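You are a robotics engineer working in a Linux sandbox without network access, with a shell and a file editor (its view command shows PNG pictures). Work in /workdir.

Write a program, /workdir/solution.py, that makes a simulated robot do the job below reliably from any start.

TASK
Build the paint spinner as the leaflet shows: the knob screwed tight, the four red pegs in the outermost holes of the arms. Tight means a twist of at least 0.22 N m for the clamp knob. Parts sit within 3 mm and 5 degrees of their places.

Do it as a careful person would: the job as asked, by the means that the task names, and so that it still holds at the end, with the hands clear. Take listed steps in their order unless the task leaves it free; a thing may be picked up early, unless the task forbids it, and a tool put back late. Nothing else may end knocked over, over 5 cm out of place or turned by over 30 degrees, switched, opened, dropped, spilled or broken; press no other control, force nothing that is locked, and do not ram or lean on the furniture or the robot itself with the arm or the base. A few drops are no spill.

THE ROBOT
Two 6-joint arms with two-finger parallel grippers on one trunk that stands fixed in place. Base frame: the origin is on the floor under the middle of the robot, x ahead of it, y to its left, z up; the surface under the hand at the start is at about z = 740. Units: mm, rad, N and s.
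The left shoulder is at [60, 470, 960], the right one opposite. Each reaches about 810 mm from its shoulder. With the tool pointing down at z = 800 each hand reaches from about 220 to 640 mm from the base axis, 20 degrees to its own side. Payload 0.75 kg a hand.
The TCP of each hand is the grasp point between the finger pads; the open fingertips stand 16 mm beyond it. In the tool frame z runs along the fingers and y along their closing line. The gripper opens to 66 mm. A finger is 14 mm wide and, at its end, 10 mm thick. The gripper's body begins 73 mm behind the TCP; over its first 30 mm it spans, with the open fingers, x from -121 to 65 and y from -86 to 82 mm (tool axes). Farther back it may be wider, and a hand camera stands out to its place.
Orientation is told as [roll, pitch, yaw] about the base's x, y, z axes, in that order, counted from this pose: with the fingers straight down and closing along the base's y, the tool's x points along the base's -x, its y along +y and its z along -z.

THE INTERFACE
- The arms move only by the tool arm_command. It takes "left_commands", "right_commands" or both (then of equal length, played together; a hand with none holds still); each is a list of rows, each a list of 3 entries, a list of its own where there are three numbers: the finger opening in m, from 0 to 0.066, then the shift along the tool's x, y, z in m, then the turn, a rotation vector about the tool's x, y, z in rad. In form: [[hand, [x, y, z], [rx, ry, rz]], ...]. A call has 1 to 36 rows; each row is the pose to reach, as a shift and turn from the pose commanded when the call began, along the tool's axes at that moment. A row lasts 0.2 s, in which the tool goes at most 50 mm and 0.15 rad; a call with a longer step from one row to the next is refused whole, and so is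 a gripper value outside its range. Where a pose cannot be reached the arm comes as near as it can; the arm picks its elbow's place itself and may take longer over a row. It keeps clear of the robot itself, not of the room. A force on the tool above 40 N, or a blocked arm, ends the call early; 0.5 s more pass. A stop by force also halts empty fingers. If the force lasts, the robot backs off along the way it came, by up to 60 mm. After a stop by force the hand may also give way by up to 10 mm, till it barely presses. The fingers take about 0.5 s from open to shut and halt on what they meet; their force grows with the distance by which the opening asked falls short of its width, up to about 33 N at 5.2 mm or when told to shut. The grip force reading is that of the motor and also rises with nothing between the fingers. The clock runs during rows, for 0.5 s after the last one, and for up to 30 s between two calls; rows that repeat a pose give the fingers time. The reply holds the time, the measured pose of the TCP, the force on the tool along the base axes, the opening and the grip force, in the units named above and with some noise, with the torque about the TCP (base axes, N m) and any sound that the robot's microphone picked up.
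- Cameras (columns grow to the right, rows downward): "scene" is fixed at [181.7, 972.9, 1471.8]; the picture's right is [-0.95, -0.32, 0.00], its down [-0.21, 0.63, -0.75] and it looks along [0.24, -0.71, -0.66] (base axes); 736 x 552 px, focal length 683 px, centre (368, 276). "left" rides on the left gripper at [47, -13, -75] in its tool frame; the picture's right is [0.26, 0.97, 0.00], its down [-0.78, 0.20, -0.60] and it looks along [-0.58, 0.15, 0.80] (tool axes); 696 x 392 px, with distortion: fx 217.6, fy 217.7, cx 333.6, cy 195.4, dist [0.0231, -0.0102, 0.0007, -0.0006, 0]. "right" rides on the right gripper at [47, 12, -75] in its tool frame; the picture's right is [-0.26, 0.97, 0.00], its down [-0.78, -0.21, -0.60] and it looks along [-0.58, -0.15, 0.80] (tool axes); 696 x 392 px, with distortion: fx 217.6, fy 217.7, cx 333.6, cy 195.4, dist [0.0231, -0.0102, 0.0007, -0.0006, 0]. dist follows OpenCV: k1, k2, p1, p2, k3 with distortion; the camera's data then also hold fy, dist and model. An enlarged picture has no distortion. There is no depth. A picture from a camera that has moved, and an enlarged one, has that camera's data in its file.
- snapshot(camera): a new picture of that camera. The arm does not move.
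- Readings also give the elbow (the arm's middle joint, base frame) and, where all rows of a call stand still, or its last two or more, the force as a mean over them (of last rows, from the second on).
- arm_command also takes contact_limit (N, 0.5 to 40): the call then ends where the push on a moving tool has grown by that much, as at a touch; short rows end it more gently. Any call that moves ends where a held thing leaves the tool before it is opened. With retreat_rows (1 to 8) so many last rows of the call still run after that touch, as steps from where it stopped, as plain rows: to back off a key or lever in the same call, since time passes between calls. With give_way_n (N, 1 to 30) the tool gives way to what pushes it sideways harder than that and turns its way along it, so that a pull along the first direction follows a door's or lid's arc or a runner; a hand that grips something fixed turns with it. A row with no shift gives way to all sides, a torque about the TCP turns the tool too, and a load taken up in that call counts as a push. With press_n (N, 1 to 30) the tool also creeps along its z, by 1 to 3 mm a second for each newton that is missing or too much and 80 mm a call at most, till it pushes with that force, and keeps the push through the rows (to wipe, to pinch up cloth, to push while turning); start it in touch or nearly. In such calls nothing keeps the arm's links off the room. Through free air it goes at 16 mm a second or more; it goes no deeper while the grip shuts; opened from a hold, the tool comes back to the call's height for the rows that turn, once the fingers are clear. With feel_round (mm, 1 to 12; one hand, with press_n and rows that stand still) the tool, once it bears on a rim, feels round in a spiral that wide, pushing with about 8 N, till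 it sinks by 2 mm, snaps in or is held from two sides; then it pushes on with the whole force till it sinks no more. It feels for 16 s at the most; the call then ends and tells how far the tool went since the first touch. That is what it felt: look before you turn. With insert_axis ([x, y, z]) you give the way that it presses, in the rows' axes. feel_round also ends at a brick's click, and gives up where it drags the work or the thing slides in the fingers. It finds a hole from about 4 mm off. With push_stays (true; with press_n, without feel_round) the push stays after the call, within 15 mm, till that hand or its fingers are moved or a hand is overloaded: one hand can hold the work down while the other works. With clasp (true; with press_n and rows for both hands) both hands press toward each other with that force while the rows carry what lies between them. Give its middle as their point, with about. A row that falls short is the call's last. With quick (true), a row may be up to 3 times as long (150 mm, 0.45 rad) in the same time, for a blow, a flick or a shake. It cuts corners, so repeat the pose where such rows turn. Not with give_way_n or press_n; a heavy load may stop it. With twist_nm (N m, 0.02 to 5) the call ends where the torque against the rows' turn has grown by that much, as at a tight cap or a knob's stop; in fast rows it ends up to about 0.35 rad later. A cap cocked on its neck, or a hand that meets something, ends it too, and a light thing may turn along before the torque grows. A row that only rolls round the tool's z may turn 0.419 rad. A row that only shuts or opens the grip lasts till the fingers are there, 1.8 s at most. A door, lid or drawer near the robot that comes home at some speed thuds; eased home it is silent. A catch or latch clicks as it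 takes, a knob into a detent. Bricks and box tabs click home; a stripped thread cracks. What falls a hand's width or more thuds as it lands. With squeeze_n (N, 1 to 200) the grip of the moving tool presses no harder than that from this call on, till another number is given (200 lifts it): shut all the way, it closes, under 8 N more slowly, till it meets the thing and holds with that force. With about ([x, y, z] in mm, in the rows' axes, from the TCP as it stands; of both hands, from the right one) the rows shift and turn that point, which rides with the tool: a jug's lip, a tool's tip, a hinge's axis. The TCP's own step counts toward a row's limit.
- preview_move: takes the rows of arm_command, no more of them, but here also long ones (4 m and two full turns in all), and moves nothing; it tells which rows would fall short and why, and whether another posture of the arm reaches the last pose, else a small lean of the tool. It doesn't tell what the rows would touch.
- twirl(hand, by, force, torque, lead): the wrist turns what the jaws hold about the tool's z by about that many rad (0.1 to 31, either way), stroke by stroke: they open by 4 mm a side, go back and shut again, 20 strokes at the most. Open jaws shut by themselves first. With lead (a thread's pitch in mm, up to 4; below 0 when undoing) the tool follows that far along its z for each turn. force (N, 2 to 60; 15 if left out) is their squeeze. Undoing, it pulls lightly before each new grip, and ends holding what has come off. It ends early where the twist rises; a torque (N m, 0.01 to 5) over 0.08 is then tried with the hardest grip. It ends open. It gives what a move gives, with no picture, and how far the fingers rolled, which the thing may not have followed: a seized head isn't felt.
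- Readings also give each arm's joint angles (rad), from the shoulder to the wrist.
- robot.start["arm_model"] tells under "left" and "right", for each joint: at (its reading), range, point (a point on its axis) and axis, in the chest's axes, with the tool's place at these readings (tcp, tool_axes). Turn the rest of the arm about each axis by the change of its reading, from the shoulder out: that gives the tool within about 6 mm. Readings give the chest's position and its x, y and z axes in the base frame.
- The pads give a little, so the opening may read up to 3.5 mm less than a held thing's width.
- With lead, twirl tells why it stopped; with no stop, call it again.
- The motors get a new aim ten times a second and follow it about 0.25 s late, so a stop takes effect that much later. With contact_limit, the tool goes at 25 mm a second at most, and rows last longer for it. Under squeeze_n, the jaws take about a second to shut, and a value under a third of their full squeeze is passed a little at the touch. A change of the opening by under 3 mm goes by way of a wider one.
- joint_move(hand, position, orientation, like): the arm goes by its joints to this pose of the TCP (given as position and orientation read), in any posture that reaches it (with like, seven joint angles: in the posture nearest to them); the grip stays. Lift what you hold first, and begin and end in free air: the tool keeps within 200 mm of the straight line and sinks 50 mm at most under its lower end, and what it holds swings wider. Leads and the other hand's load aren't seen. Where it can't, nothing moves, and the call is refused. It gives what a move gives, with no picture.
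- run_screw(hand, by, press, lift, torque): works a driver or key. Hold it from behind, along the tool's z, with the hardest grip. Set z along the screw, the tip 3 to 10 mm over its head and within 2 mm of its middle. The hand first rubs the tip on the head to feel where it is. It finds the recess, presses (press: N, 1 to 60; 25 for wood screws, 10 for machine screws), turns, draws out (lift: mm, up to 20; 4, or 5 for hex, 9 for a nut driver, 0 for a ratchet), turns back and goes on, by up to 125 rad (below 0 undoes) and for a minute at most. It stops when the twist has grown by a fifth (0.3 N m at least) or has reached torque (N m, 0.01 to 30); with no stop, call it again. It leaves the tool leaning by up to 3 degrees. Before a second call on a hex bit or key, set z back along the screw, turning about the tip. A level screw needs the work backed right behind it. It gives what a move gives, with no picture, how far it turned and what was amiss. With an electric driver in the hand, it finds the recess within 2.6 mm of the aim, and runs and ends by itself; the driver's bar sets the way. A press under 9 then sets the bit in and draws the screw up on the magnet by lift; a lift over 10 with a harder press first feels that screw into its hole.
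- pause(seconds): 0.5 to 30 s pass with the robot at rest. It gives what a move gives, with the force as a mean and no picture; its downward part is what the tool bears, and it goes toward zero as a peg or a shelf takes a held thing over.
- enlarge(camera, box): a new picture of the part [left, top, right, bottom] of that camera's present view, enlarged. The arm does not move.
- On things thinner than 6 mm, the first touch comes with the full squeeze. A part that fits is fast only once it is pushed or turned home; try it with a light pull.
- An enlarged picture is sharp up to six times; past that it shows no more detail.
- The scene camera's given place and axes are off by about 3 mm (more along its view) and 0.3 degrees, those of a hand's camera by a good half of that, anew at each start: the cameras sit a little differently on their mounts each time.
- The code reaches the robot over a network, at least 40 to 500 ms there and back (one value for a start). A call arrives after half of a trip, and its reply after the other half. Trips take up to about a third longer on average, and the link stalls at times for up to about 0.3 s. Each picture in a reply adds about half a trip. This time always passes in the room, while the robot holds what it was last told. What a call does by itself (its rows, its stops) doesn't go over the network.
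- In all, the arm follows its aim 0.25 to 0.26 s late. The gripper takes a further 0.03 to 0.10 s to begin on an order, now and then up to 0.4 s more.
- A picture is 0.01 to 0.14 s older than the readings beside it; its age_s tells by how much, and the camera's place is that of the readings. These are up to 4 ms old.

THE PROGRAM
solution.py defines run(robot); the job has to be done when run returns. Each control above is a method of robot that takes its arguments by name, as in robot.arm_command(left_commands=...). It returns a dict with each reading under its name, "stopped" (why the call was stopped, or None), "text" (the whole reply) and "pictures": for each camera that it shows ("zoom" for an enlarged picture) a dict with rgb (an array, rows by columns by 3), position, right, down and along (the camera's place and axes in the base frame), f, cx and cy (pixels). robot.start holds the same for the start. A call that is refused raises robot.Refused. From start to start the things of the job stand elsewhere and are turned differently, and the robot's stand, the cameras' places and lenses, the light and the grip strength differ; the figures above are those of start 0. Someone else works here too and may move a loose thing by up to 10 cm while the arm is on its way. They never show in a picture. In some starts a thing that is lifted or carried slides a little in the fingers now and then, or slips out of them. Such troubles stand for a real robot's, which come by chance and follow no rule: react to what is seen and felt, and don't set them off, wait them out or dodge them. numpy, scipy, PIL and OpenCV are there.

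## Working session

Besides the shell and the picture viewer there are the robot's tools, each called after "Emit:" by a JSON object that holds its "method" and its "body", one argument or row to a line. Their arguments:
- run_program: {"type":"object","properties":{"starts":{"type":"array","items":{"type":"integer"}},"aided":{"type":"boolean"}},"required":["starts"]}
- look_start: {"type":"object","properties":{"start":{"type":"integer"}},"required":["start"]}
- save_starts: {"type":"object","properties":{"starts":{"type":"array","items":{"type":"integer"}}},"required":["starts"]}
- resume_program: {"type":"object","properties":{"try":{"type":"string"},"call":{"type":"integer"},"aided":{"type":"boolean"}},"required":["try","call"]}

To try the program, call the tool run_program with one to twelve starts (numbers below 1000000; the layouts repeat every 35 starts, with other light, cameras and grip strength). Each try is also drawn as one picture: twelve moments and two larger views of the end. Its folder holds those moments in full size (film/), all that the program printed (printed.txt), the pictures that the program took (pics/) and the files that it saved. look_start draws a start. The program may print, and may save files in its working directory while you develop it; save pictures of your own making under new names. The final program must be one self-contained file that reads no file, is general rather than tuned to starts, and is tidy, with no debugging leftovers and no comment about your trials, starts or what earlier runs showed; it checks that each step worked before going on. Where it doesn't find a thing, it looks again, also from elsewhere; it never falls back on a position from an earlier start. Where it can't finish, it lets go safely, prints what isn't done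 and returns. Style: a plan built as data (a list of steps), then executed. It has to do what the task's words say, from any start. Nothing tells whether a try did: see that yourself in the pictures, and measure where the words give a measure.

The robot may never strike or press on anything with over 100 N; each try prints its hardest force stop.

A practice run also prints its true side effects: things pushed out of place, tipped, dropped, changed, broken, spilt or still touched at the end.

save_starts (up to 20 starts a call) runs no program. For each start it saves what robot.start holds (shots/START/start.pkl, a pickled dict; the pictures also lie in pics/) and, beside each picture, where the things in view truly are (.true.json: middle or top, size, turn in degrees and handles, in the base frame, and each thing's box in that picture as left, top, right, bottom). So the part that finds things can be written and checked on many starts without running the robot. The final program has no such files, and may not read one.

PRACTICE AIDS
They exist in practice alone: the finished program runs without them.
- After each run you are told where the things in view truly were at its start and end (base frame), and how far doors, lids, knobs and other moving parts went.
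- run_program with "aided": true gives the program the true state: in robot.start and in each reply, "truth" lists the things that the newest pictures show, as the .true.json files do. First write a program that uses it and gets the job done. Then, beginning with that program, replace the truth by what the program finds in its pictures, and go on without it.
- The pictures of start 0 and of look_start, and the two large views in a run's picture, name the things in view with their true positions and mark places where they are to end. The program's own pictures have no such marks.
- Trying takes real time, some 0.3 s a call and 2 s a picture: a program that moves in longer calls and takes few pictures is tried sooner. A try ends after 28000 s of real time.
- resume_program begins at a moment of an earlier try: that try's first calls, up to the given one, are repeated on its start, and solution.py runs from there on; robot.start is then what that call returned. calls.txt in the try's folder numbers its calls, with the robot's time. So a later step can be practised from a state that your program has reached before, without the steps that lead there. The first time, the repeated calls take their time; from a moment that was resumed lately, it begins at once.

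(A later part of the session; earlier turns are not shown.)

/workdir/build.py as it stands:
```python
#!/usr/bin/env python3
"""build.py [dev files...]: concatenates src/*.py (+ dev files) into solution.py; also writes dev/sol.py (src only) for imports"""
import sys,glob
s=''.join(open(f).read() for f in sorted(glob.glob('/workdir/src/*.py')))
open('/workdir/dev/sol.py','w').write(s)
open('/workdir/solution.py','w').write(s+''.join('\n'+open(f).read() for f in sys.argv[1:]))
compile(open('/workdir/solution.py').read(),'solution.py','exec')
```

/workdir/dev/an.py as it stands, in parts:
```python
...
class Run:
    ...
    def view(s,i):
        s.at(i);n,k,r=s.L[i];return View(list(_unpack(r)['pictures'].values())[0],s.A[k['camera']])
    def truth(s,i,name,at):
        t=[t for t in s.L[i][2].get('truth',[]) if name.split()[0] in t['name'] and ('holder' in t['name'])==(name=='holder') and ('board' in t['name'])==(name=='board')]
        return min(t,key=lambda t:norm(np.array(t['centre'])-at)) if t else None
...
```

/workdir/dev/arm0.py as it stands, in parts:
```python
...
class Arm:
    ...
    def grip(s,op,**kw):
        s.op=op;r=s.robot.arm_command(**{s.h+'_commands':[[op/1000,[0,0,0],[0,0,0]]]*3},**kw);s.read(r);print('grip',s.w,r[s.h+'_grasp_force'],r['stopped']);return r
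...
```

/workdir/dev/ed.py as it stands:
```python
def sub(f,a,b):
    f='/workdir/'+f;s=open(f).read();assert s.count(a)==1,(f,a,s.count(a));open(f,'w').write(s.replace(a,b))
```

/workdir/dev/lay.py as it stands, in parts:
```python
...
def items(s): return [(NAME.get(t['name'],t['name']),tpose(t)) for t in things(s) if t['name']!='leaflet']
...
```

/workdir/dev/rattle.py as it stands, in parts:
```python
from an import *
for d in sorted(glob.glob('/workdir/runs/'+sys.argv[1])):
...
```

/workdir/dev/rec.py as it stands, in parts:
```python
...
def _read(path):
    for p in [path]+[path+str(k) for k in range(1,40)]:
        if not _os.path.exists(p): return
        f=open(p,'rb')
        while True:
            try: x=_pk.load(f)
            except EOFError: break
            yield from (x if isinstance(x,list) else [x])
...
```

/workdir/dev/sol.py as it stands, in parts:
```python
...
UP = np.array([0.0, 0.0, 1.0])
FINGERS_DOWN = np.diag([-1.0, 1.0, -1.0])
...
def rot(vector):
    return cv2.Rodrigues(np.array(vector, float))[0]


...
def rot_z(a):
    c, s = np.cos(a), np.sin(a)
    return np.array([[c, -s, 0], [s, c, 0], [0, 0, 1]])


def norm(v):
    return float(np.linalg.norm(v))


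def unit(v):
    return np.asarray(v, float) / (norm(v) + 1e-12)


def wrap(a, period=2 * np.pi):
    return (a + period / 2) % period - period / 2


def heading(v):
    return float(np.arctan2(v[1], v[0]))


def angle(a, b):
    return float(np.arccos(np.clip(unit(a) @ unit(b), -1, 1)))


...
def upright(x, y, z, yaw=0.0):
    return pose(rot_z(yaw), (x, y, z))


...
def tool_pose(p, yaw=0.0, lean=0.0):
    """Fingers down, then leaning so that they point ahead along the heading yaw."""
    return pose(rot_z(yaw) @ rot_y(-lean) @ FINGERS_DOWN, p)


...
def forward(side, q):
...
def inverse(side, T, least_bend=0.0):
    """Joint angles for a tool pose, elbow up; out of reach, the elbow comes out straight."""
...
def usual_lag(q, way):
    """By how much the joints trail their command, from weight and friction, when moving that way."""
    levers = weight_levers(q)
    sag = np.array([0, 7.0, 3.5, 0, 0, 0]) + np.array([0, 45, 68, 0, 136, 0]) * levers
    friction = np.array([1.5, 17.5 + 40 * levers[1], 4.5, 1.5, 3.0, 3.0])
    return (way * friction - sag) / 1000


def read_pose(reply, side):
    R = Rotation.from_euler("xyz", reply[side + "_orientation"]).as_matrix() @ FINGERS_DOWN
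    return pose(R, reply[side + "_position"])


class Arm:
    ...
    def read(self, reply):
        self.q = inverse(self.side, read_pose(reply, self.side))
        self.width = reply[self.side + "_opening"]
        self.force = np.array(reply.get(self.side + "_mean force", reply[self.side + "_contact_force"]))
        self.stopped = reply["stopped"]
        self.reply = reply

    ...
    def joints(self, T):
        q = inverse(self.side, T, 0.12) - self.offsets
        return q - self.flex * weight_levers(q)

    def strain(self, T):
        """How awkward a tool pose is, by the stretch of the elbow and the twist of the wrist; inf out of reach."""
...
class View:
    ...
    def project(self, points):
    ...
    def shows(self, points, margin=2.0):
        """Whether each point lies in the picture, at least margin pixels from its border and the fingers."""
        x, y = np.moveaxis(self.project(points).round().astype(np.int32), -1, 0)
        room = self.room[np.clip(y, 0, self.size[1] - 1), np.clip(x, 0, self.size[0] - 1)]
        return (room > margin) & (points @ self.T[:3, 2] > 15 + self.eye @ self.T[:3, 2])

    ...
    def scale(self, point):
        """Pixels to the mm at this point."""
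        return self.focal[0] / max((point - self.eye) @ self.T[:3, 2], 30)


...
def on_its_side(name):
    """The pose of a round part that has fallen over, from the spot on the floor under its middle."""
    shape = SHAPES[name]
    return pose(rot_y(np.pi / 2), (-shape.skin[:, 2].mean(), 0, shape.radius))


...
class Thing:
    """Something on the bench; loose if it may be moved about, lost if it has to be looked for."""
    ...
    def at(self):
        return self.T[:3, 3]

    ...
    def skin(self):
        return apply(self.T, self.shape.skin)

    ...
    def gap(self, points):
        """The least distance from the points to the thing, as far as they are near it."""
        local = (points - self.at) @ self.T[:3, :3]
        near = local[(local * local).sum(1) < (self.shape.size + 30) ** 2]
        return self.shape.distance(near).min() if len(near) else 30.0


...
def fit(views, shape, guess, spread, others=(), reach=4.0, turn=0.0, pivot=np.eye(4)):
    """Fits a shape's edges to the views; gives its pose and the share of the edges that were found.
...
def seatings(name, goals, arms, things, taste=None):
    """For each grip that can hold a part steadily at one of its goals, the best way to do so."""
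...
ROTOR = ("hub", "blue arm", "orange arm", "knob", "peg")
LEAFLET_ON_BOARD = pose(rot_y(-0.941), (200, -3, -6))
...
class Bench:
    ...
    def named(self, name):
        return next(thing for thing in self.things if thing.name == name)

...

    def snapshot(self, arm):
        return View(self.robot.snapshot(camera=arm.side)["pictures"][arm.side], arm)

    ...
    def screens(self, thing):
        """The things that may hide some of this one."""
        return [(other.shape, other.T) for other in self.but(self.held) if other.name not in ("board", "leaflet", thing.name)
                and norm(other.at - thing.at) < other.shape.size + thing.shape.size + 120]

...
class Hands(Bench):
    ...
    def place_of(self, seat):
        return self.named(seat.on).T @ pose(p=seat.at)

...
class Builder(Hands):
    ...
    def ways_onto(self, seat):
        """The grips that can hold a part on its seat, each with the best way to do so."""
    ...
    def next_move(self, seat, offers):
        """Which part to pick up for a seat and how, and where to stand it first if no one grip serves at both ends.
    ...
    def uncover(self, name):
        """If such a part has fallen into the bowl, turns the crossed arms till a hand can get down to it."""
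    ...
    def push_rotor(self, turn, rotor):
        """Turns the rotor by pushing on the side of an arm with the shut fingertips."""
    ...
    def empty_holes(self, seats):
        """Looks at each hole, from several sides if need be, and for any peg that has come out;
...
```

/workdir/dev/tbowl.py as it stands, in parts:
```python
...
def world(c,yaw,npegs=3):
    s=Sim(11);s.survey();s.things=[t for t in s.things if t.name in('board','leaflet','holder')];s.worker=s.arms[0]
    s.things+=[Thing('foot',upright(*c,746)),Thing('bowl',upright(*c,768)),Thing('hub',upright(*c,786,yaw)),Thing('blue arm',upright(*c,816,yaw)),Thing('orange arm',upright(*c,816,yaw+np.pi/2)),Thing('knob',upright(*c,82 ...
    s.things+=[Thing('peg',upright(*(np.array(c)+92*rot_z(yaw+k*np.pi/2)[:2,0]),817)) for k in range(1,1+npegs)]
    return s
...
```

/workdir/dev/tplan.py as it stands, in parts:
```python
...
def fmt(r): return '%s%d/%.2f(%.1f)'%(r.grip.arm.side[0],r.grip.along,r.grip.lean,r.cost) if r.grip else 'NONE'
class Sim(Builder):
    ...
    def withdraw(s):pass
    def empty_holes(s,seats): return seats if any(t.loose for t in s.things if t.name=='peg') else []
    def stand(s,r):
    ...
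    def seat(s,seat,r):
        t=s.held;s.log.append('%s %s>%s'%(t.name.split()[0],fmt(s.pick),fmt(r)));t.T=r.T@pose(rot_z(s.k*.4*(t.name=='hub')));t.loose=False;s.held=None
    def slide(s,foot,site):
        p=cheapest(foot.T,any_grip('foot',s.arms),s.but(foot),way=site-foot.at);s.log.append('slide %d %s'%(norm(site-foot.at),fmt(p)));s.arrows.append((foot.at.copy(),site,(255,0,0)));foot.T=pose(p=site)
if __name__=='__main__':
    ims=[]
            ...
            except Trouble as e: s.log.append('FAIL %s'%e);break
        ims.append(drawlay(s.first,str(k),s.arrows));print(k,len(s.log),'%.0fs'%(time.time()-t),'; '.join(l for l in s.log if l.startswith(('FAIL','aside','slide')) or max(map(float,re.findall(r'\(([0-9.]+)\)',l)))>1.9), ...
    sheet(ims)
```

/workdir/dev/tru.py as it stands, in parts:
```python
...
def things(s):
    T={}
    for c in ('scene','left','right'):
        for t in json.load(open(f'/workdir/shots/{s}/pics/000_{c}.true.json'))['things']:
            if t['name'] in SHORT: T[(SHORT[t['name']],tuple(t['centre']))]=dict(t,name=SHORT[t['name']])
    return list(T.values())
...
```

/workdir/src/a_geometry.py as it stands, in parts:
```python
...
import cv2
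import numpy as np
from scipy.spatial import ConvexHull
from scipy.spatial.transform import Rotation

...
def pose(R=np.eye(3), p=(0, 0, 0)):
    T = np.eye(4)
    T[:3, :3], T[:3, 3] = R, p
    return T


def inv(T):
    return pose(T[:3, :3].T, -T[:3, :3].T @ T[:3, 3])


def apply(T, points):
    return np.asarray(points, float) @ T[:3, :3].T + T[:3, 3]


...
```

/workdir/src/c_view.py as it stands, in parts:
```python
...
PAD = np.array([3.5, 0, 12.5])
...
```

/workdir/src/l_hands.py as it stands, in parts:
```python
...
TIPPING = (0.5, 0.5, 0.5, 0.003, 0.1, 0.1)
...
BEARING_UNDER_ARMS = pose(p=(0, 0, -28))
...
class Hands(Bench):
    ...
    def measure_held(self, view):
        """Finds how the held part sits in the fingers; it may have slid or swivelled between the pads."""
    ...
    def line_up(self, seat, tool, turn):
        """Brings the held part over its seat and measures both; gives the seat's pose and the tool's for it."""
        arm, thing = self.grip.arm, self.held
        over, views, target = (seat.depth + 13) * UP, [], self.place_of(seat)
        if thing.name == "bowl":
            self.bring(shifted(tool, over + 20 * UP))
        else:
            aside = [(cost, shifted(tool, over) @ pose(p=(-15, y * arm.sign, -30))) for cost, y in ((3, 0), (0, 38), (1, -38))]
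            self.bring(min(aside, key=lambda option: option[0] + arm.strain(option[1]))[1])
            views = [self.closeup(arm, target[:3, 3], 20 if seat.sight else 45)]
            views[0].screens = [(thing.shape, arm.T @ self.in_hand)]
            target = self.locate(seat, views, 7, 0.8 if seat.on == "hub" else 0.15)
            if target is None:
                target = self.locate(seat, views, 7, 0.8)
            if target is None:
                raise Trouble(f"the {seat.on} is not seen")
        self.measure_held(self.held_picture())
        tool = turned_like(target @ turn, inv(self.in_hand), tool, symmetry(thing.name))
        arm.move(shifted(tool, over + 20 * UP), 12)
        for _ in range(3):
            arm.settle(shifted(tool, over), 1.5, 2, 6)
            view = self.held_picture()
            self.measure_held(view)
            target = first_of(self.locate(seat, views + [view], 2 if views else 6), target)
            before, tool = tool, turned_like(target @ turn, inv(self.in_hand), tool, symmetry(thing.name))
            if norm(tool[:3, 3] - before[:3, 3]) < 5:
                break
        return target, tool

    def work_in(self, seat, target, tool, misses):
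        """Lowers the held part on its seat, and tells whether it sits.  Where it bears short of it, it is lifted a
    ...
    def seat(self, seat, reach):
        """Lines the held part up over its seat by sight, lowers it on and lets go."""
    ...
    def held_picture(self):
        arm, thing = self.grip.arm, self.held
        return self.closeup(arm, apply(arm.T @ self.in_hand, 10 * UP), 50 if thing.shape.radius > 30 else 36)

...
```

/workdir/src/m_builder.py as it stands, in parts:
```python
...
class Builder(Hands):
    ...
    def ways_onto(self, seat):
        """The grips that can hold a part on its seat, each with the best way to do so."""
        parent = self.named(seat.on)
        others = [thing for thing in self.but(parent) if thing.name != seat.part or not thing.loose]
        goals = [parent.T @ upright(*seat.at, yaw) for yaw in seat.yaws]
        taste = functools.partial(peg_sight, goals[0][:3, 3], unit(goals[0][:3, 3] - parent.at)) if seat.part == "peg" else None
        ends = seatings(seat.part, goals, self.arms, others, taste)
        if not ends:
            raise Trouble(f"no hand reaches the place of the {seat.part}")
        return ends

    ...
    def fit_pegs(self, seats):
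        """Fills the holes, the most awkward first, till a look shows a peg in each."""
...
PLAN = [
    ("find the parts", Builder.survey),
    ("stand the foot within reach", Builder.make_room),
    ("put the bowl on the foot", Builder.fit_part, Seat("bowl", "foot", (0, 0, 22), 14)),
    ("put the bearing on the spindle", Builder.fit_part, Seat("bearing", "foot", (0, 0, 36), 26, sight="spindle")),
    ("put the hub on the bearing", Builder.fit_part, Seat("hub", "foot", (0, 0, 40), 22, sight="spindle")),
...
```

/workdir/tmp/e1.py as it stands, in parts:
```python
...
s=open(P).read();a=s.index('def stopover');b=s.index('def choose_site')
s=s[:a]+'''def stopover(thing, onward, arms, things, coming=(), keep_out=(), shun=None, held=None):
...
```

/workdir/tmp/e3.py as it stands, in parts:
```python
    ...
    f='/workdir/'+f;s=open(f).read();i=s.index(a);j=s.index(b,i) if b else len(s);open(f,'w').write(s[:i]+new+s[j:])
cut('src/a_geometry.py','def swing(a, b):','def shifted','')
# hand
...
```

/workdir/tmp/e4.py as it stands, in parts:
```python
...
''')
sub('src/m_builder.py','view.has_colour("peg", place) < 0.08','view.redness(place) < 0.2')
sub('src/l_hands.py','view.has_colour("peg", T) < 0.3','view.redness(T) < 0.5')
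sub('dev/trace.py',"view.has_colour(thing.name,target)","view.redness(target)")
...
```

```bash
cd /workdir; cat dev/ed.py; cat > tmp/e5.py <<'EOF'
import sys;sys.path.insert(0,'/workdir/dev')
from ed import sub
sub('src/a_geometry.py','''def inv(T):
    return pose(T[:3, :3].T, -T[:3, :3].T @ T[:3, 3])


''','')
sub('src/a_geometry.py','''import numpy as np
from scipy''','''import numpy as np
from numpy.linalg import inv
from scipy''')
sub('src/l_hands.py','''            view = self.held_picture()
            self.measure_held(view)
            T, support = fit([view], bar.shape, at_rest, TIPPING, self.screens(bar), 2, 0.0, BEARING_UNDER_ARMS)
            if peg.at[2] - apply(at_rest, seat.at)[2] > seat.depth + 1.5:
                at_rest = T
''','''            view = self.held_picture()
            peg.T = view.tool @ self.in_hand
            clear = peg.at[2] - apply(at_rest, seat.at)[2] > seat.depth + 1.5
            if clear:
                self.measure_held(view)
            view.screens = [(peg.shape, peg.T)]
            T, support = fit([view], bar.shape, at_rest, TIPPING, self.screens(bar), 2, 0.0, BEARING_UNDER_ARMS)
            at_rest = T if clear else at_rest
''')
EOF
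python tmp/e5.py; ./build.py; grep -n "inv(" src/*.py | grep -v "inv(T)\|inv(self\|inv(pivot\|inv(axis" | head -40; cat dev/lay.py | head -40
```

```text
def sub(f,a,b):
    f='/workdir/'+f;s=open(f).read();assert s.count(a)==1,(f,a,s.count(a));open(f,'w').write(s.replace(a,b))
src/b_arm.py:65:        self.given_mount = inv(read_pose(robot.start, side)) @ camera_pose(robot.start["pictures"][side])
src/b_arm.py:155:            D = inv(forward(self.side, aims[-1])) @ forward(self.side, q + lag)
src/b_arm.py:167:        turn = max(norm(rotvec(inv(start) @ goal)), abs(q1[5] - q0[5]))
src/b_arm.py:173:            R = start[:3, :3] @ rot(rotvec(inv(start) @ goal) * s)
src/c_view.py:45:        self.q = inverse(arm.side, camera_pose(picture) @ inv(arm.given_mount))
src/g_fit.py:12:        seen &= ~other.hides(apply(inv(at), places), apply(inv(at), view.eye), 0.5)
src/g_fit.py:75:        off = inv(start @ pivot) @ T @ pivot
src/i_search.py:38:        distance = shape.distance(apply(inv(pose(rot_z(yaw)) @ rest), cut)).reshape(len(span), -1)
src/k_bench.py:73:        local = apply(inv(arm.T @ arm.mount), centres).reshape(-1, 3)
src/k_bench.py:93:        local = apply(inv(board.T), T[:3, 3])
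src/k_bench.py:102:            found.append((edge @ pose(rot(tilt * np.cross(UP, out))) @ inv(edge) @ T, (6, 6, 2.5, 0.06, 0.06, 0.15)))
src/k_bench.py:112:            level = inv(thing.T) @ pose(p=thing.skin.mean(0))
src/l_hands.py:23:    off = inv(target) @ T
src/l_hands.py:64:        on_part = inv(reach.T) @ tool
src/l_hands.py:92:        self.in_hand = inv(turned_like(thing.T, grip.on_part(), tool, symmetry(thing.name))) @ thing.T
src/l_hands.py:132:            T, support = fit([view], shape, thing.T, spread, self.screens(thing), reach, turn, inv(in_hand) @ pose(p=PAD))
src/l_hands.py:138:        thing.T, self.in_hand = best[0], inv(view.tool) @ best[0]
src/l_hands.py:258:        at_rest, outward = target @ inv(pose(p=seat.at)), unit((target[:3, :3] @ seat.at)[:2])
import sys;sys.path.insert(0,'dev')
from sol import *
from tru import things
from tcal2 import tpose,NAME
COL={'board':(110,140,170),'holder':(136,192,235),'foot':(82,82,82),'bowl':(208,228,243),'bearing':(60,90,160),'hub':(230,230,230),'blue arm':(163,102,64),'orange arm':(45,116,238),'knob':(30,30,30),'peg':(36,41,200)}
K=.27
def px(p): p=np.atleast_2d(p);return np.c_[(820-p[:,1])*K,(780-p[:,0])*K]
def drawlay(items,title,extra=()):
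    im=np.full((int(600*K),int(1380*K),3),170,np.uint8)
    for n,T in sorted(items,key=lambda t:list(COL).index(t[0])):
        cv2.fillConvexPoly(im,cv2.convexHull((px(apply(T,SHAPES[n].skin))*8).astype(np.int32)),COL[n],cv2.LINE_AA,3)
    for s in SHOULDER.values(): cv2.circle(im,tuple(int(x) for x in px(s)[0]),int(575*K),(0,120,0),1,cv2.LINE_AA)
    for a,b,c in extra: cv2.arrowedLine(im,tuple(int(x) for x in px(a)[0]),tuple(int(x) for x in px(b)[0]),c,1,cv2.LINE_AA,0,.08)
    cv2.putText(im,title,(2,14),0,.45,(0,0,0),1,cv2.LINE_AA);im[-1]=0;im[:,-1]=0
    return im
def items(s): return [(NAME.get(t['name'],t['name']),tpose(t)) for t in things(s) if t['name']!='leaflet']
def sheet(ims,n=4):
    while len(ims)%n: ims.append(ims[0]*0)
    cv2.imwrite('tmp/a.png',np.vstack([np.hstack(ims[i:i+n]) for i in range(0,len(ims),n)]))
if __name__=='__main__':
    sheet([drawlay(items(s),'%d (%d)'%(s,len(items(s)))) for s in range(24)])
```

```bash
cd /workdir; python - <<'EOF'
import sys;sys.path.insert(0,'/workdir/dev')
from ed import sub
sub('dev/tplan.py',"return seats if any(t.loose for t in s.things if t.name=='peg') else []","return [x for x in seats if not any(t.name=='peg' and not t.loose and norm(t.at-s.place_of(x)[:3,3])<5 for t in s.things)]")
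sub('dev/tplan.py',"t=s.held;s.log.append('%s %s>%s'%(t.name.split()[0],fmt(s.pick),fmt(r)));","""t=s.held;s.log.append('%s %s>%s'%(t.name.split()[0],fmt(s.pick),fmt(r)))
        if t.name=='peg':
            d=r.T[:3,3]-apply(r.tool,r.grip.arm.mount[:3,3]);s.pegs=getattr(s,'pegs',[])+['%s%.2f s%d a%d j%.1f'%(r.grip.arm.side[0],r.grip.lean,np.degrees(angle(d,-UP)),abs(np.degrees(wrap(heading(d)-heading(r.T[:3,3]-s.named('hub').at),np.pi))),r.grip.arm.joints(r.tool)[2])]
        """)
sub('dev/tplan.py',">1.9),flush=True)",">2.9),'\\n    ',s.named('foot').at[:2],getattr(s,'pegs',''),flush=True)")
EOF
(python dev/tplan.py 0 1 2 3 4 5 6 7 8 9 10 11 > tmp/p1.txt 2>&1 &  python dev/tplan.py 12 13 14 15 16 17 18 19 20 21 22 23 > tmp/p2.txt 2>&1; wait); cat tmp/p1.txt tmp/p2.txt | cut -c1-420
```

```text
0 18 19s slide 66 l0/0.00(0.0) 
     [332. 217.] ['l0.00 s22 a74 j2.2', 'l-0.15 s15 a83 j1.5', 'l0.00 s22 a89 j1.6', 'l0.15 s29 a78 j2.3']
1 19 19s aside bowl l0/0.00(0.0)>l0/0.00(0.0); slide 204 l0/0.45(0.5) 
     [455. 192.] ['l0.15 s29 a87 j1.0', 'l0.15 s29 a87 j1.8', 'l0.15 s29 a77 j1.2', 'l-0.15 s15 a81 j1.7']
2 19 30s slide 41 l0/0.00(0.0) 
     [455. 197.] ['l0.15 s29 a88 j0.9', 'l0.15 s29 a88 j1.6', 'l-0.15 s15 a83 j1.8', 'l0.00 s22 a88 j1.3']
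3 16 22s slide 159 l0/0.00(0.0) 
     [382. 232.] ['l0.15 s29 a87 j1.4', 'l0.15 s29 a87 j2.2', 'l0.15 s29 a87 j1.8', 'l0.15 s29 a77 j2.0']
4 16 24s slide 31 l0/0.00(0.0) 
     [405. 212.] ['l-0.15 s15 a81 j2.0', 'l0.30 s36 a84 j1.7', 'l0.00 s22 a89 j1.3', 'l-0.15 s15 a81 j1.8']
5 19 25s aside bearing l0/0.00(0.0)>l0/0.00(0.0); slide 129 l0/0.00(0.0) 
     [455. 192.] ['l0.00 s22 a88 j0.8', 'l0.15 s29 a88 j1.8', 'l-0.15 s15 a83 j1.0', 'l-0.15 s15 a83 j1.7']
6 17 23s aside peg l0/0.00(0.0)>l0/0.00(0.0); slide 131 l0/0.00(0.0) 
     [403. 217.] ['l0.00 s22 a89 j1.2', 'l0.15 s29 a87 j1.9', 'l-0.15 s15 a81 j2.0', 'l0.30 s36 a79 j1.9']
7 18 11s aside knob l0/0.00(0.0)>l0/0.00(0.0); aside bearing l0/0.00(0.0)>l0/0.00(0.0); slide 52 l0/0.00(0.0) 
     [338. 273.] ['l-0.15 s15 a83 j1.8', 'l0.15 s29 a88 j2.4', 'l0.15 s29 a88 j2.1', 'l-0.15 s15 a83 j2.0']
8 17 22s slide 117 l0/0.00(0.0) 
     [411. 217.] ['l0.00 s22 a88 j2.0', 'l-0.15 s15 a82 j1.2', 'l0.15 s29 a87 j1.2', 'l-0.15 s15 a82 j1.8']
9 18 14s aside hub l0/0.00(0.0)>l0/0.00(0.0); aside peg l0/0.00(0.0)>l0/0.00(0.0); aside bearing l0/0.00(0.0)>l0/0.00(0.1); slide 113 l0/0.00(0.0) 
     [382. 228.] ['l0.15 s28 a87 j1.5', 'l0.00 s22 a89 j2.0', 'l0.00 s22 a89 j1.6', 'l0.15 s28 a77 j2.2']
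10 16 17s aside bearing l0/0.00(0.0)>l0/0.00(0.0) 
     [342. 261.] ['l0.00 s22 a89 j1.6', 'l0.30 s36 a84 j2.3', 'l0.15 s29 a86 j2.1', 'l0.15 s29 a78 j2.1']
11 21 18s aside bowl l0/0.00(0.0)>l0/0.00(0.0); slide 235 l0/0.45(0.6) 
     [441. 202.] ['l0.15 s29 a88 j1.9', 'l-0.15 s15 a84 j1.0', 'l0.15 s29 a88 j1.5', 'l0.15 s29 a76 j1.8']
12 17 15s aside knob l0/0.00(0.0)>l0/0.00(0.0); aside bearing l0/0.00(0.0)>l0/0.00(0.0); slide 233 l0/0.00(0.0) 
     [388. 273.] ['l0.30 s36 a85 j2.3', 'l0.00 s22 a88 j1.6', 'l0.15 s29 a87 j1.8', 'l0.00 s22 a88 j2.1']
13 19 21s aside bowl l0/0.00(0.0)>l0/0.00(0.0); slide 102 l0/0.00(0.0) 
     [455. 192.] ['l0.15 s29 a87 j1.0', 'l0.15 s29 a87 j1.7', 'l0.00 s22 a88 j1.1', 'l-0.15 s15 a82 j1.7']
14 18 30s  
     [387. 181.] ['l0.15 s29 a87 j1.2', 'l0.00 s22 a89 j2.1', 'l0.15 s29 a87 j1.8', 'l0.15 s29 a77 j1.8']
15 18 23s aside orange r-30/0.00(3.0)>r-30/0.00(0.0); slide 113 l0/0.00(0.0) 
     [456. 192.] ['l-0.15 s16 a82 j1.8', 'l0.30 s36 a85 j0.8', 'l0.15 s29 a87 j1.4', 'l0.00 s22 a89 j1.5']
16 18 19s aside peg l0/0.00(0.0)>l0/0.00(0.0); aside bearing l0/0.00(0.0)>l0/0.00(0.1); slide 121 l0/0.00(0.0) 
     [411. 217.] ['l0.00 s22 a74 j2.0', 'l0.15 s28 a86 j1.5', 'l0.15 s28 a78 j1.4', 'l0.15 s28 a78 j2.0']
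17 17 18s aside hub l0/0.00(0.0)>l0/0.00(0.0); aside peg l0/0.00(0.0)>l0/0.00(0.0); slide 221 l0/0.00(0.0); stage orange r30/-0.45(3.3)>r30/-0.45(0.1) 
     [328. 250.] ['l0.00 s22 a89 j1.7', 'l0.15 s28 a86 j2.3', 'l-0.15 s15 a81 j1.8', 'l0.00 s22 a89 j2.4']
18 17 18s aside orange l30/0.00(0.0)>l30/0.00(0.0); aside blue l-30/0.00(0.0)>l-30/0.00(0.2); aside hub l0/0.00(0.0)>l0/0.00(0.0); aside peg l0/0.00(0.0)>l0/0.00(0.0); aside peg l0/0.00(0.0)>l0/0.00(0.0); slide 118 l0/0.00(0.0) 
     [353. 243.] ['l0.00 s22 a87 j1.5', 'l0.00 s22 a87 j2.3', 'l0.15 s29 a88 j2.0', 'l-0.15 s15 a84 j1.8']
19 15 14s slide 201 l0/0.15(0.1) 
     [338. 177.] ['l0.15 s29 a86 j2.2', 'l0.15 s29 a86 j1.4', 'r-0.15 s16 a66 j0.6', 'l0.00 s22 a89 j2.0']
20 17 22s slide 101 l0/0.00(0.0) 
     [335. 190.] ['l0.15 s29 a86 j1.6', 'l0.15 s29 a86 j2.2', 'l0.00 s22 a89 j1.6', 'l0.00 s22 a89 j2.2']
21 16 13s aside bearing l0/0.00(0.0)>l0/0.00(0.0); slide 113 l0/0.00(0.0) 
     [338. 232.] ['l0.00 s22 a88 j1.6', 'l0.30 s36 a85 j2.3', 'l-0.15 s15 a83 j2.2', 'l-0.15 s15 a83 j1.8']
22 14 14s slide 97 l0/0.00(0.0) 
     [338. 254.] ['l0.00 s22 a89 j1.6', 'l-0.15 s15 a82 j2.3', 'l0.30 s36 a85 j2.2', 'l0.00 s22 a89 j2.0']
23 14 21s slide 52 l0/0.00(0.0) 
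     [338. 188.] ['l0.15 s29 a88 j2.2', 'l-0.15 s15 a83 j1.5', 'r0.30 s35 a55 j0.8', 'l0.00 s22 a88 j2.0']
```

```bash
cd /workdir; python - <<'EOF'
import sys;sys.path.insert(0,'/workdir/dev')
from ed import sub
sub('src/m_builder.py','''        taste = functools.partial(peg_sight, goals[0][:3, 3], unit(goals[0][:3, 3] - parent.at)) if seat.part == "peg" else None
        ends = seatings(seat.part, goals, self.arms, others, taste)
''','''        if seat.part == "peg":
            hole = goals[0][:3, 3]
            ends = seatings("peg", goals, [self.worker], others, functools.partial(peg_sight, hole, unit(hole - parent.at)))
        else:
            ends = seatings(seat.part, goals, self.arms, others)
''')
EOF
./build.py; cat > dev/tb3.py <<'EOF'
from tbowl import *
rng=np.random.default_rng(int(sys.argv[1]))
def push(s,turn,rotor):
    axis=s.named('blue arm').T.copy();s.log.append('push %.2f'%turn)
    arm,way=s.worker,np.sign(turn)
    paths=[[axis @ pose(rot_z(k * np.pi / 2 + a)) @ tool_pose((58, -14.4 * way, 8.5), yaw) @ pose(p=-PAD) for a in np.linspace(-0.17 * way, turn, int(abs(turn) / 0.035) + 6)] for k in range(4) for yaw in (0, np.pi)]
    s.log.append('(%.1f)'%min(max(arm.strain(T) for T in p) for p in paths))
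    for t in rotor: t.T=axis@pose(rot_z(turn))@inv(axis)@t.T
Sim.push_rotor=push
for k in range(int(sys.argv[2])):
    c=[(455,192),(340,240),(400,215)][k%3];s=world(c,rng.uniform(0,6.3),3);s.log=[]
    r=rng.uniform(45,112);a=rng.uniform(0,6.3);yaw=rng.uniform(0,6.3);lying=k%5>0
    T=upright(*(np.array(c)+r*rot_z(a)[:2,0]),771,yaw)@(on_its_side('peg') if lying else np.eye(4))
    peg=Thing('peg',T,True)
    if s.named('bowl').gap(peg.skin[peg.skin[:,2]>775])<0: continue
    s.things.append(peg);t=time.time()
    try:
        s.fit_pegs(PLAN[-2][2])
    except Trouble as e: s.log.append('FAIL %s'%e)
    print('r%.0f rel%.0f %s %.0fs'%(r,np.degrees(wrap(yaw-a)),'ly' if lying else 'up',time.time()-t),'; '.join(s.log),flush=True)
EOF
(PYTHONPATH=dev python dev/tb3.py 1 12 > tmp/p1.txt 2>&1 &  PYTHONPATH=dev python dev/tb3.py 2 12 > tmp/p2.txt 2>&1; wait); cat tmp/p1.txt tmp/p2.txt | cut -c1-300
```

```text
Traceback (most recent call last):
  File "/workdir/dev/tb3.py", line 1, in <module>
    from tbowl import *
  File "/workdir/dev/tbowl.py", line 2, in <module>
    from tplan import *
  File "/workdir/dev/tplan.py", line 2, in <module>
    from lay import *
  File "/workdir/dev/lay.py", line 2, in <module>
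    from sol import *
  File "/workdir/dev/sol.py", line 13, in <module>
    import cv2
ModuleNotFoundError: No module named 'cv2'
Traceback (most recent call last):
  File "/workdir/dev/tb3.py", line 1, in <module>
    from tbowl import *
  File "/workdir/dev/tbowl.py", line 2, in <module>
    from tplan import *
  File "/workdir/dev/tplan.py", line 2, in <module>
    from lay import *
  File "/workdir/dev/lay.py", line 2, in <module>
    from sol import *
  File "/workdir/dev/sol.py", line 13, in <module>
    import cv2
ModuleNotFoundError: No module named 'cv2'
```

```bash
cd /workdir; (python dev/tb3.py 1 12 > tmp/p1.txt 2>&1 &  python dev/tb3.py 2 12 > tmp/p2.txt 2>&1; wait); cat tmp/p1.txt tmp/p2.txt | cut -c1-300
```

```text
r109 rel-70 up 7s FAIL the peg is out of reach
r73 rel-151 ly 10s push -0.65; (0.0); stage peg l0/-1.57(7.6)>l0/-1.57(0.1); stage peg l0/0.86(1.9)>l0/0.86(0.5); peg l0/0.00(0.3)>l0/0.00(0.3)
r47 rel-78 ly 18s FAIL the peg is out of reach
r98 rel54 ly 8s FAIL the peg is out of reach
r72 rel21 ly 16s push -0.26; (0.0); stage peg l0/1.57(7.7)>l0/1.57(0.0); stage peg l0/0.86(1.8)>l0/0.86(0.6); peg l0/0.00(0.3)>l0/0.00(0.3)
r64 rel179 up 16s push 0.52; (0.0); peg l0/0.15(0.8)>l0/0.15(0.3)
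r94 rel-95 ly 11s FAIL the peg is out of reach
r97 rel110 ly 8s FAIL the peg is out of reach
r80 rel-143 ly 13s push 0.90; (0.0); push 0.90; (0.0); stage peg l0/1.44(7.2)>l0/1.44(0.0); stage peg l0/0.86(1.8)>l0/0.86(0.7); peg l0/0.00(0.3)>l0/0.00(0.3)
r102 rel-120 up 4s push 0.52; (0.0); peg l0/0.30(2.0)>l0/0.30(1.3)
r79 rel87 ly 14s FAIL the peg is out of reach
r65 rel99 up 20s push -0.39; (0.0); peg l0/-0.15(0.7)>l0/-0.15(0.3)
r94 rel-48 ly 8s FAIL the peg is out of reach
r89 rel-149 ly 22s push 0.90; (0.0); push 0.13; (0.0); stage peg l0/1.44(11.3)>l0/1.44(0.0); stage peg l0/0.86(1.8)>l0/0.86(0.6); peg l0/-0.15(0.3)>l0/-0.15(0.3)
r90 rel76 ly 10s FAIL the peg is out of reach
r91 rel-74 ly 8s FAIL the peg is out of reach
r79 rel-42 up 10s push -0.52; (0.0); peg l0/0.00(0.5)>l0/0.00(0.3)
r107 rel80 ly 8s FAIL the peg is out of reach
r52 rel-114 ly 20s FAIL the peg is out of reach
r102 rel-86 ly 12s FAIL the peg is out of reach
r85 rel-153 ly 9s push 0.90; (0.0); push 0.52; (0.0); stage peg l0/-1.44(8.1)>l0/-1.44(0.2); stage peg l0/-0.76(1.8)>l0/-0.76(0.1); peg l0/0.00(0.3)>l0/0.00(0.3)
r86 rel-120 up 6s push 0.39; (0.0); peg l0/0.15(0.4)>l0/0.15(0.4)
r68 rel-111 ly 13s stage peg l0/-1.70(7.8)>l0/-1.70(0.1); stage peg l0/-0.76(2.0)>l0/-0.76(0.3); peg l0/0.15(0.3)>l0/0.15(0.3)
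```

```bash
cd /workdir/dev; cat rattle.py; cat > endpegs.py <<'EOF'
from an import *
for d in sorted(glob.glob('/workdir/runs/'+sys.argv[1])):
    last={};
    for n,k,r in _read(d+'/log.pkl'):
        T=r.get('truth')
        if T and any('bowl' in t['name'] for t in T):
            b=[t for t in T if 'bowl' in t['name']][0]
            for t in T:
                if 'peg' in t['name'] and 'holder' not in t['name']:
                    rel=np.array(t['centre'])-b['centre']
                    if norm(rel[:2])<125 and t['centre'][2]<800 and b['centre'][2]>805:
                        key=t['name'];e=(round(norm(rel[:2])),t['tilt'],round(np.degrees(wrap(np.radians(t.get('turn',0))-heading(rel),np.pi))),t['size'])
                        if key not in last or abs(last[key][-1][0]-e[0])>3: last.setdefault(key,[]).append(e)
    print(d.split('/')[-1],last,flush=True)
EOF
sed -i 's/^from an import \*/from an import *\nfrom an import _read/' endpegs.py; python endpegs.py '0[23][089]_*' 2>&1 | cut -c1-300 | grep -v "{}"
```

```text
from an import *
for d in sorted(glob.glob('/workdir/runs/'+sys.argv[1])):
    name=os.path.basename(d);r=Run(name);tr=open(r.dir+'/trace.txt').read().splitlines()
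    a=min([int(l.split()[0]) for l in tr if 'fit_part peg' in l] or [10**6]);last={};print('==',name)
    E=[int(l.split()[0]) for l in tr if ' ease_in ' in l];C=[int(l.split()[0]) for l in tr if 'check_seated' in l or 'line_up' in l or 'free_hand' in l]
    for e in E:
        end=min([c for c in C if c>e] or [len(r.L)-1]);out=[];last={};geo=''
        for i in range(e,end+1):
            n,k,R=r.L[i];t=R.get('truth') or [];bl=[x for x in t if 'blue' in x['name']]
            if not bl or n!='arm_command': continue
            c=np.array(bl[0]['centre']);now={}
            for x in t:
                v=np.array(x['centre'])-c
                if x['name']=='carrier peg' and norm(v[:2])<130 and v[2]>0: now[int(((np.degrees(heading(v))-bl[0]['yaw']+45)%360)//90)]=(x['yaw'],norm(v[:2]),x['centre'][2],x['tilt'],v)
            if not now: continue
            if not last:
                h=max(now,key=lambda q:now[q][2]);others=len(now)-1;r.at(i);A=r.A['left' if 'left_commands' in k else 'right']
                s=apply(A.T,PAD)+(0,0,-22)-apply(A.T,A.mount[:3,3]);geo='j3 %.2f sight %4.0f steep %2.0f lean %2.0f'%(A.q[2],np.degrees(wrap(heading(s)-heading(now[h][4]))),np.degrees(angle(s,-UP)),np.degrees(angle(A.T[:3,2],-UP)))
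            spin=max([abs(wrap(now[q][0]-last[q][0],360)) if q in now else 999 for q in last if q!=h] or [0])
            if h in now and now[h][2]<849: out.append('%.0f/%.0f%s%s'%(now[h][2]-837,now[h][1],'t%d'%bl[0]['tilt'] if bl[0]['tilt'] else '','*%d'%spin if spin>4 else ''))
            elif spin>4: out.append('*%d'%spin)
            last=now
        print(e,others,geo,'|',' '.join(out)[:120])
030_start0 {'carrier peg': [(91, 90, -39, [16.0, 16.0, 40.0])]}
030_start11 {'carrier peg': [(90, 0, 76, [16.0, 16.0, 40.0])]}
030_start17 {'carrier peg': [(88, 90, 65, [16.0, 16.0, 40.0])]}
030_start40 {'carrier peg': [(44, 90, 63, [16.0, 16.0, 40.0]), (36, 90, 54, [16.0, 16.0, 40.0]), (42, 90, 60, [16.0, 16.0, 40.0])]}
030_start44 {'carrier peg': [(108, 92, 88, [16.0, 16.0, 40.0])]}
```

```bash
cd /workdir/dev; cat > pegpath.py <<'EOF'
from an import *
from an import _read
for d in sys.argv[1:]:
    d='/workdir/runs/'+d;out=[];last=None
    for i,(n,k,r) in enumerate(_read(d+'/log.pkl')):
        T=r.get('truth')
        if T and any('bowl' in t['name'] for t in T):
            b=[t for t in T if 'bowl' in t['name']][0]
            for t in T:
                if 'peg' in t['name'] and 'holder' not in t['name']:
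                    rel=np.array(t['centre'])-b['centre']
                    if norm(rel[:2])<125 and t['centre'][2]<800 and b['centre'][2]>805:
                        e=(int(rel[0]),int(rel[1]),t['yaw'],t['tilt'])
                        if e!=last: out.append('%d %.0fs %s'%(i,r.get('time_s',0),e))
                        last=e
    print(d[-10:],t.keys(),len(out),' | '.join(out[:14]),'...',out[-1])
EOF
python pegpath.py 030_start0 030_start40 030_start44 030_start17
```

```text
030_start0 dict_keys(['name', 'centre', 'corners', 'top_z']) 1 793 1209s (71, 57, -8.0, 90) ... 793 1209s (71, 57, -8.0, 90)
30_start40 dict_keys(['name', 'centre', 'corners', 'top_z']) 3 886 1409s (20, -39, -98.0, 90) | 887 0s (21, -29, 85.0, 90) | 888 1411s (21, -36, -95.0, 90) ... 888 1411s (21, -36, -95.0, 90)
30_start44 dict_keys(['name', 'centre', 'size', 'yaw', 'tilt', 'foot_top_z']) 94 1003 1516s (4, -108, -63.0, 92) | 1003 1516s (50, -96, 105.0, 92) | 1004 1519s (5, -109, -68.0, 90) | 1004 1519s (50, -95, 110.0, 90) | 1005 0s (5, -109, -68.0, 90) | 1005 0s (50, -95, 110.0, 90) | 1006 1525s (5, -109, -68.0, 90) | 1006 1525s (50, -95, 110.0, 90) | 1007 1526s (5, -109, -68.0, 90) | 1007 1526s (50, -95, 110.0, 90) | 1008 1530s (5, -109, -68.0, 90) | 1008 1530s (50, -95, 110.0, 90) | 1009 1531s (5, -109, -68.0, 90) | 1009 1531s (50, -95, 110.0, 90) ... 1049 1594s (50, -95, 110.0, 90)
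30_start17 dict_keys(['name', 'centre', 'size', 'yaw', 'tilt', 'foot_top_z']) 1 781 1230s (37, -80, -67.0, 90) ... 781 1230s (37, -80, -67.0, 90)
```

```bash
cd /workdir/dev; cat > lint.py <<'EOF'
import ast,builtins,sys,symtable
src=open('/workdir/dev/sol.py').read();t=ast.parse(src);top=symtable.symtable(src,'s','exec')
G={s.get_name() for s in top.get_symbols() if s.is_assigned() or s.is_imported() or s.is_namespace()}
def walk(tb):
    for s in tb.get_symbols():
        if s.is_global() and s.get_name() not in G and not hasattr(builtins,s.get_name()): print('undefined',s.get_name(),tb.get_name())
        if tb.get_type()=='function' and s.is_local() and not s.is_referenced() and not s.get_name().startswith(('_','.')) and s.get_name()!='self' and not any(s.get_name() in c.get_frees() for c in tb.get_children() if c.get_type()=='function'): print('unused local',s.get_name(),tb.get_name())
    for c in tb.get_children(): walk(c)
walk(top)
used={n.id for n in ast.walk(t) if isinstance(n,ast.Name) and isinstance(n.ctx,ast.Load)};attrs={n.attr for n in ast.walk(t) if isinstance(n,ast.Attribute) and isinstance(n.ctx,ast.Load)}
print('unused globals',G-used)
M={f.name for c in t.body if isinstance(c,ast.ClassDef) for f in c.body if isinstance(f,ast.FunctionDef)}
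print('unused methods',{m for m in M-attrs if m[0]!='_'})
S={n.attr for n in ast.walk(t) if isinstance(n,ast.Attribute) and isinstance(n.ctx,ast.Store)}
F={a.target.id for c in t.body if isinstance(c,ast.ClassDef) for a in c.body if isinstance(a,ast.AnnAssign)}
print('unknown self attrs',{n.attr for n in ast.walk(t) if isinstance(n,ast.Attribute) and isinstance(n.value,ast.Name) and n.value.id in('self','arm','thing','view','grip','seat','helper','reach','pick')}-M-S-F)
print('stored never read',S-attrs);print('long lines',sum(len(l)>130 for l in src.splitlines()))
EOF
python lint.py; grep -n "fit_part peg\|empty_holes\|ease_in\|TROUBLE\|find \|lookout" ../runs/030_start0/trace.txt | tail -32 | cut -c1-110
```

```text
unused local shift nudge
unused local sign place
unused local radius __init__
unused local radial distance
unused local bare features
unused local corners mount_by_fingers
unused local way mount_by_fingers
unused local arm calibrate
unused local R slanting_bars
unused local by tipped
unused local lifted swept
unused local limit seatings
unused local these but
unused local speed travel
unused local back travel
unused local thing screens
unused local fixed make_room
unused local name uncover
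unused local way push_rotor
unused local k push_rotor
unused local yaw push_rotor
unused local sink roll
unused globals {'run'}
unused methods set()
unknown self attrs set()
stored never read {'angle'}
long lines 2
416: 801 1220    ease_in peg(-92, 0, 1)
431: 821 1245    ease_in peg(-92, 0, 1)
447: 838 1262  fit_part peg(92, 0, 1)
468: 899 1361    ease_in peg(92, 0, 1)
488: 920 1381  empty_holes
489: 920 1381   lookout
502: 928 1386   lookout
511: 935 1395   lookout
517: 941 1406   find peg[369. 299. 817.]
518: 941 1406    lookout
522: 945 1415  fit_part peg(92, 0, 1)
523: 945 1415   TROUBLE the peg is out of reach
525: 945 1415  empty_holes
526: 945 1415   lookout
539: 953 1422   lookout
546: 959 1430  fit_part peg(92, 0, 1)
547: 959 1430   TROUBLE the peg is out of reach
549: 959 1430  empty_holes
550: 959 1430   lookout
563: 967 1440   lookout
570: 973 1449  fit_part peg(92, 0, 1)
571: 973 1449   TROUBLE the peg is out of reach
573: 973 1449  empty_holes
574: 973 1449   lookout
587: 981 1458   lookout
594: 987 1468  fit_part peg(92, 0, 1)
595: 987 1468   TROUBLE the peg is out of reach
597: 987 1468  empty_holes
598: 987 1468   lookout
611: 995 1477   lookout
618:1001 1487  fit_part peg(92, 0, 1)
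619:1001 1487   TROUBLE the peg is out of reach
```

```bash
cd /workdir/dev; cat > tdry3.py <<'EOF'
from an import *
import sol
name,a=sys.argv[1],int(sys.argv[2])
r=Run(name);B=r.B
def last(name,n,least=.6): return [f for f in r.F if f[1]==name and f[0]<=n and f[4]>least][-1][3]
o=last('orange arm',a);c=o[:3,3];yaw=heading(o[:3,0]);by=heading(last('blue arm',a)[:3,0]);by=yaw+np.pi/2+wrap(by-yaw-np.pi/2)//1*0 if abs(wrap(by-yaw-np.pi/2))<1.5 else yaw-np.pi/2
B.things=[Thing('board',upright(440,0,746)),Thing('foot',upright(c[0],c[1],746)),Thing('bowl',upright(c[0],c[1],768)),Thing('hub',upright(c[0],c[1],786,yaw)),
      Thing('blue arm',upright(*c[:2],816,by)),Thing('orange arm',upright(*c[:2],816,yaw)),Thing('knob',upright(*c[:2],828))]
B.things.append(Thing('leaflet',B.named('board').T@LEAFLET_ON_BOARD))
seats=PLAN[-2][2];B.worker=arm=B.arms[0]
B.things+=[Thing('peg',B.place_of(s)) for s in seats]
snap=[n for n in range(a,len(r.L)) if r.L[n][0]=='snapshot'];print(snap[:12]);it=iter(snap);cur=[0]
def snapshot(arm): cur[0]=next(it);print(' snap',cur[0]);return r.view(cur[0])
def closeup(arm,p,rad):
    Z=[n for n in range(cur[0]+1,cur[0]+7) if r.L[n][0]=='enlarge' and all(r.L[m][0]=='enlarge' for m in range(cur[0]+1,n))]
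    V=[r.view(n) for n in Z];V=[v for v in V if v.shows(np.array([p]),30)[0]] or [r.view(cur[0])]
    return min(V,key=lambda v:abs(v.scale(p)*rad-196)+norm(v.project(np.array([p]))[0]-v.size/2))
B.snapshot=snapshot;B.closeup=closeup
class Fake:
    Refused=KeyError
    def reply(s,side,T):
        R=dict(arm.reply);R[side+'_position']=list(T[:3,3]);R[side+'_orientation']=list(Rotation.from_matrix(T[:3,:3]@FINGERS_DOWN).as_euler('xyz'));R['stopped']=None;R['text']='';return R
    def arm_command(s,**k):
        side='left' if 'left_commands' in k else 'right';rows=k[side+'_commands'];A=r.A[side];assert 0<len(rows)<=36
        P=np.array([[0,0,0]]+[x[1] for x in rows]);assert np.linalg.norm(np.diff(P,axis=0),axis=1).max()<.05
        T=A.command@pose(rot(rows[-1][2]),1000*np.array(rows[-1][1]));q=inverse(side,T);R=s.reply(side,forward(side,q-usual_lag(q,0)));R[side+'_opening']=rows[-1][0]*1000;s.n=getattr(s,'n',0)+1;return R
    def joint_move(s,**k): return r.A[k['hand']].reply
F=Fake();B.robot=F
for A in B.arms: F.start=A.robot.start;A.robot=F
t=time.time()
try: print([x.on+str(x.at) for x in B.empty_holes(seats)],[(p.loose,p.at,p.lying) for p in B.things if p.name=='peg'])
except Trouble as e: print(e)
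print(time.time()-t,r.truth(cur[0],'peg',np.r_[c[:2],700]))
B.look_at_rotor=lambda:None
rotor=[t for t in B.things if t.name in ROTOR and not t.loose];B.push_rotor(.5,rotor);print(F.n,arm.T[:3,3])
B.uncover('peg');ends=B.ways_onto(seats[0])
try: print(B.next_move(seats[0],{g:e.cost for g,e in ends.items()})[1].grip)
except Trouble as e: print(e)
EOF
python tdry3.py 030_start0 920; for s in 40 44 17; do grep -n "empty_holes" ../runs/030_start$s/trace.txt | head -3; done
```

```text
[924, 932, 939, 945, 949, 957, 963, 971, 977, 985, 991, 999]
 snap 924
 snap 932
 snap 939
 snap 945
 snap 949
['orange arm(92, 0, 1)'] [(False, array([415.2, 175.8, 817. ]), np.False_), (False, array([246.9, 250.2, 817. ]), np.False_), (False, array([293.8, 128.8, 817. ]), np.False_), (True, array([406.6, 289.3, 778.8]), np.True_)]
14.303511142730713 {'name': 'carrier peg', 'centre': [402.0, 268.0, 780.0], 'size': [16.0, 16.0, 40.0], 'yaw': -8.0, 'tilt': 90, 'foot_top_z': [769.0, 791.0]}
23 [391.7 194.2 900.5]
241: 658 1075  empty_holes
398: 915 1436  empty_holes
436: 940 1479  empty_holes
335: 767 1179  empty_holes
444: 899 1354  empty_holes
535:1011 1532  empty_holes
274: 635 1041  empty_holes
406: 817 1281  empty_holes
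495: 948 1486  empty_holesTraceback (most recent call last):
  File "/workdir/dev/tdry3.py", line 36, in <module>
    B.uncover('peg');ends=B.ways_onto(seats[0])
                          ~~~~~~~~~~~^^^^^^^^^^
  File "/workdir/dev/sol.py", line 1824, in ways_onto
    raise Trouble(f"no hand reaches the place of the {seat.part}")
sol.Trouble: no hand reaches the place of the peg
```

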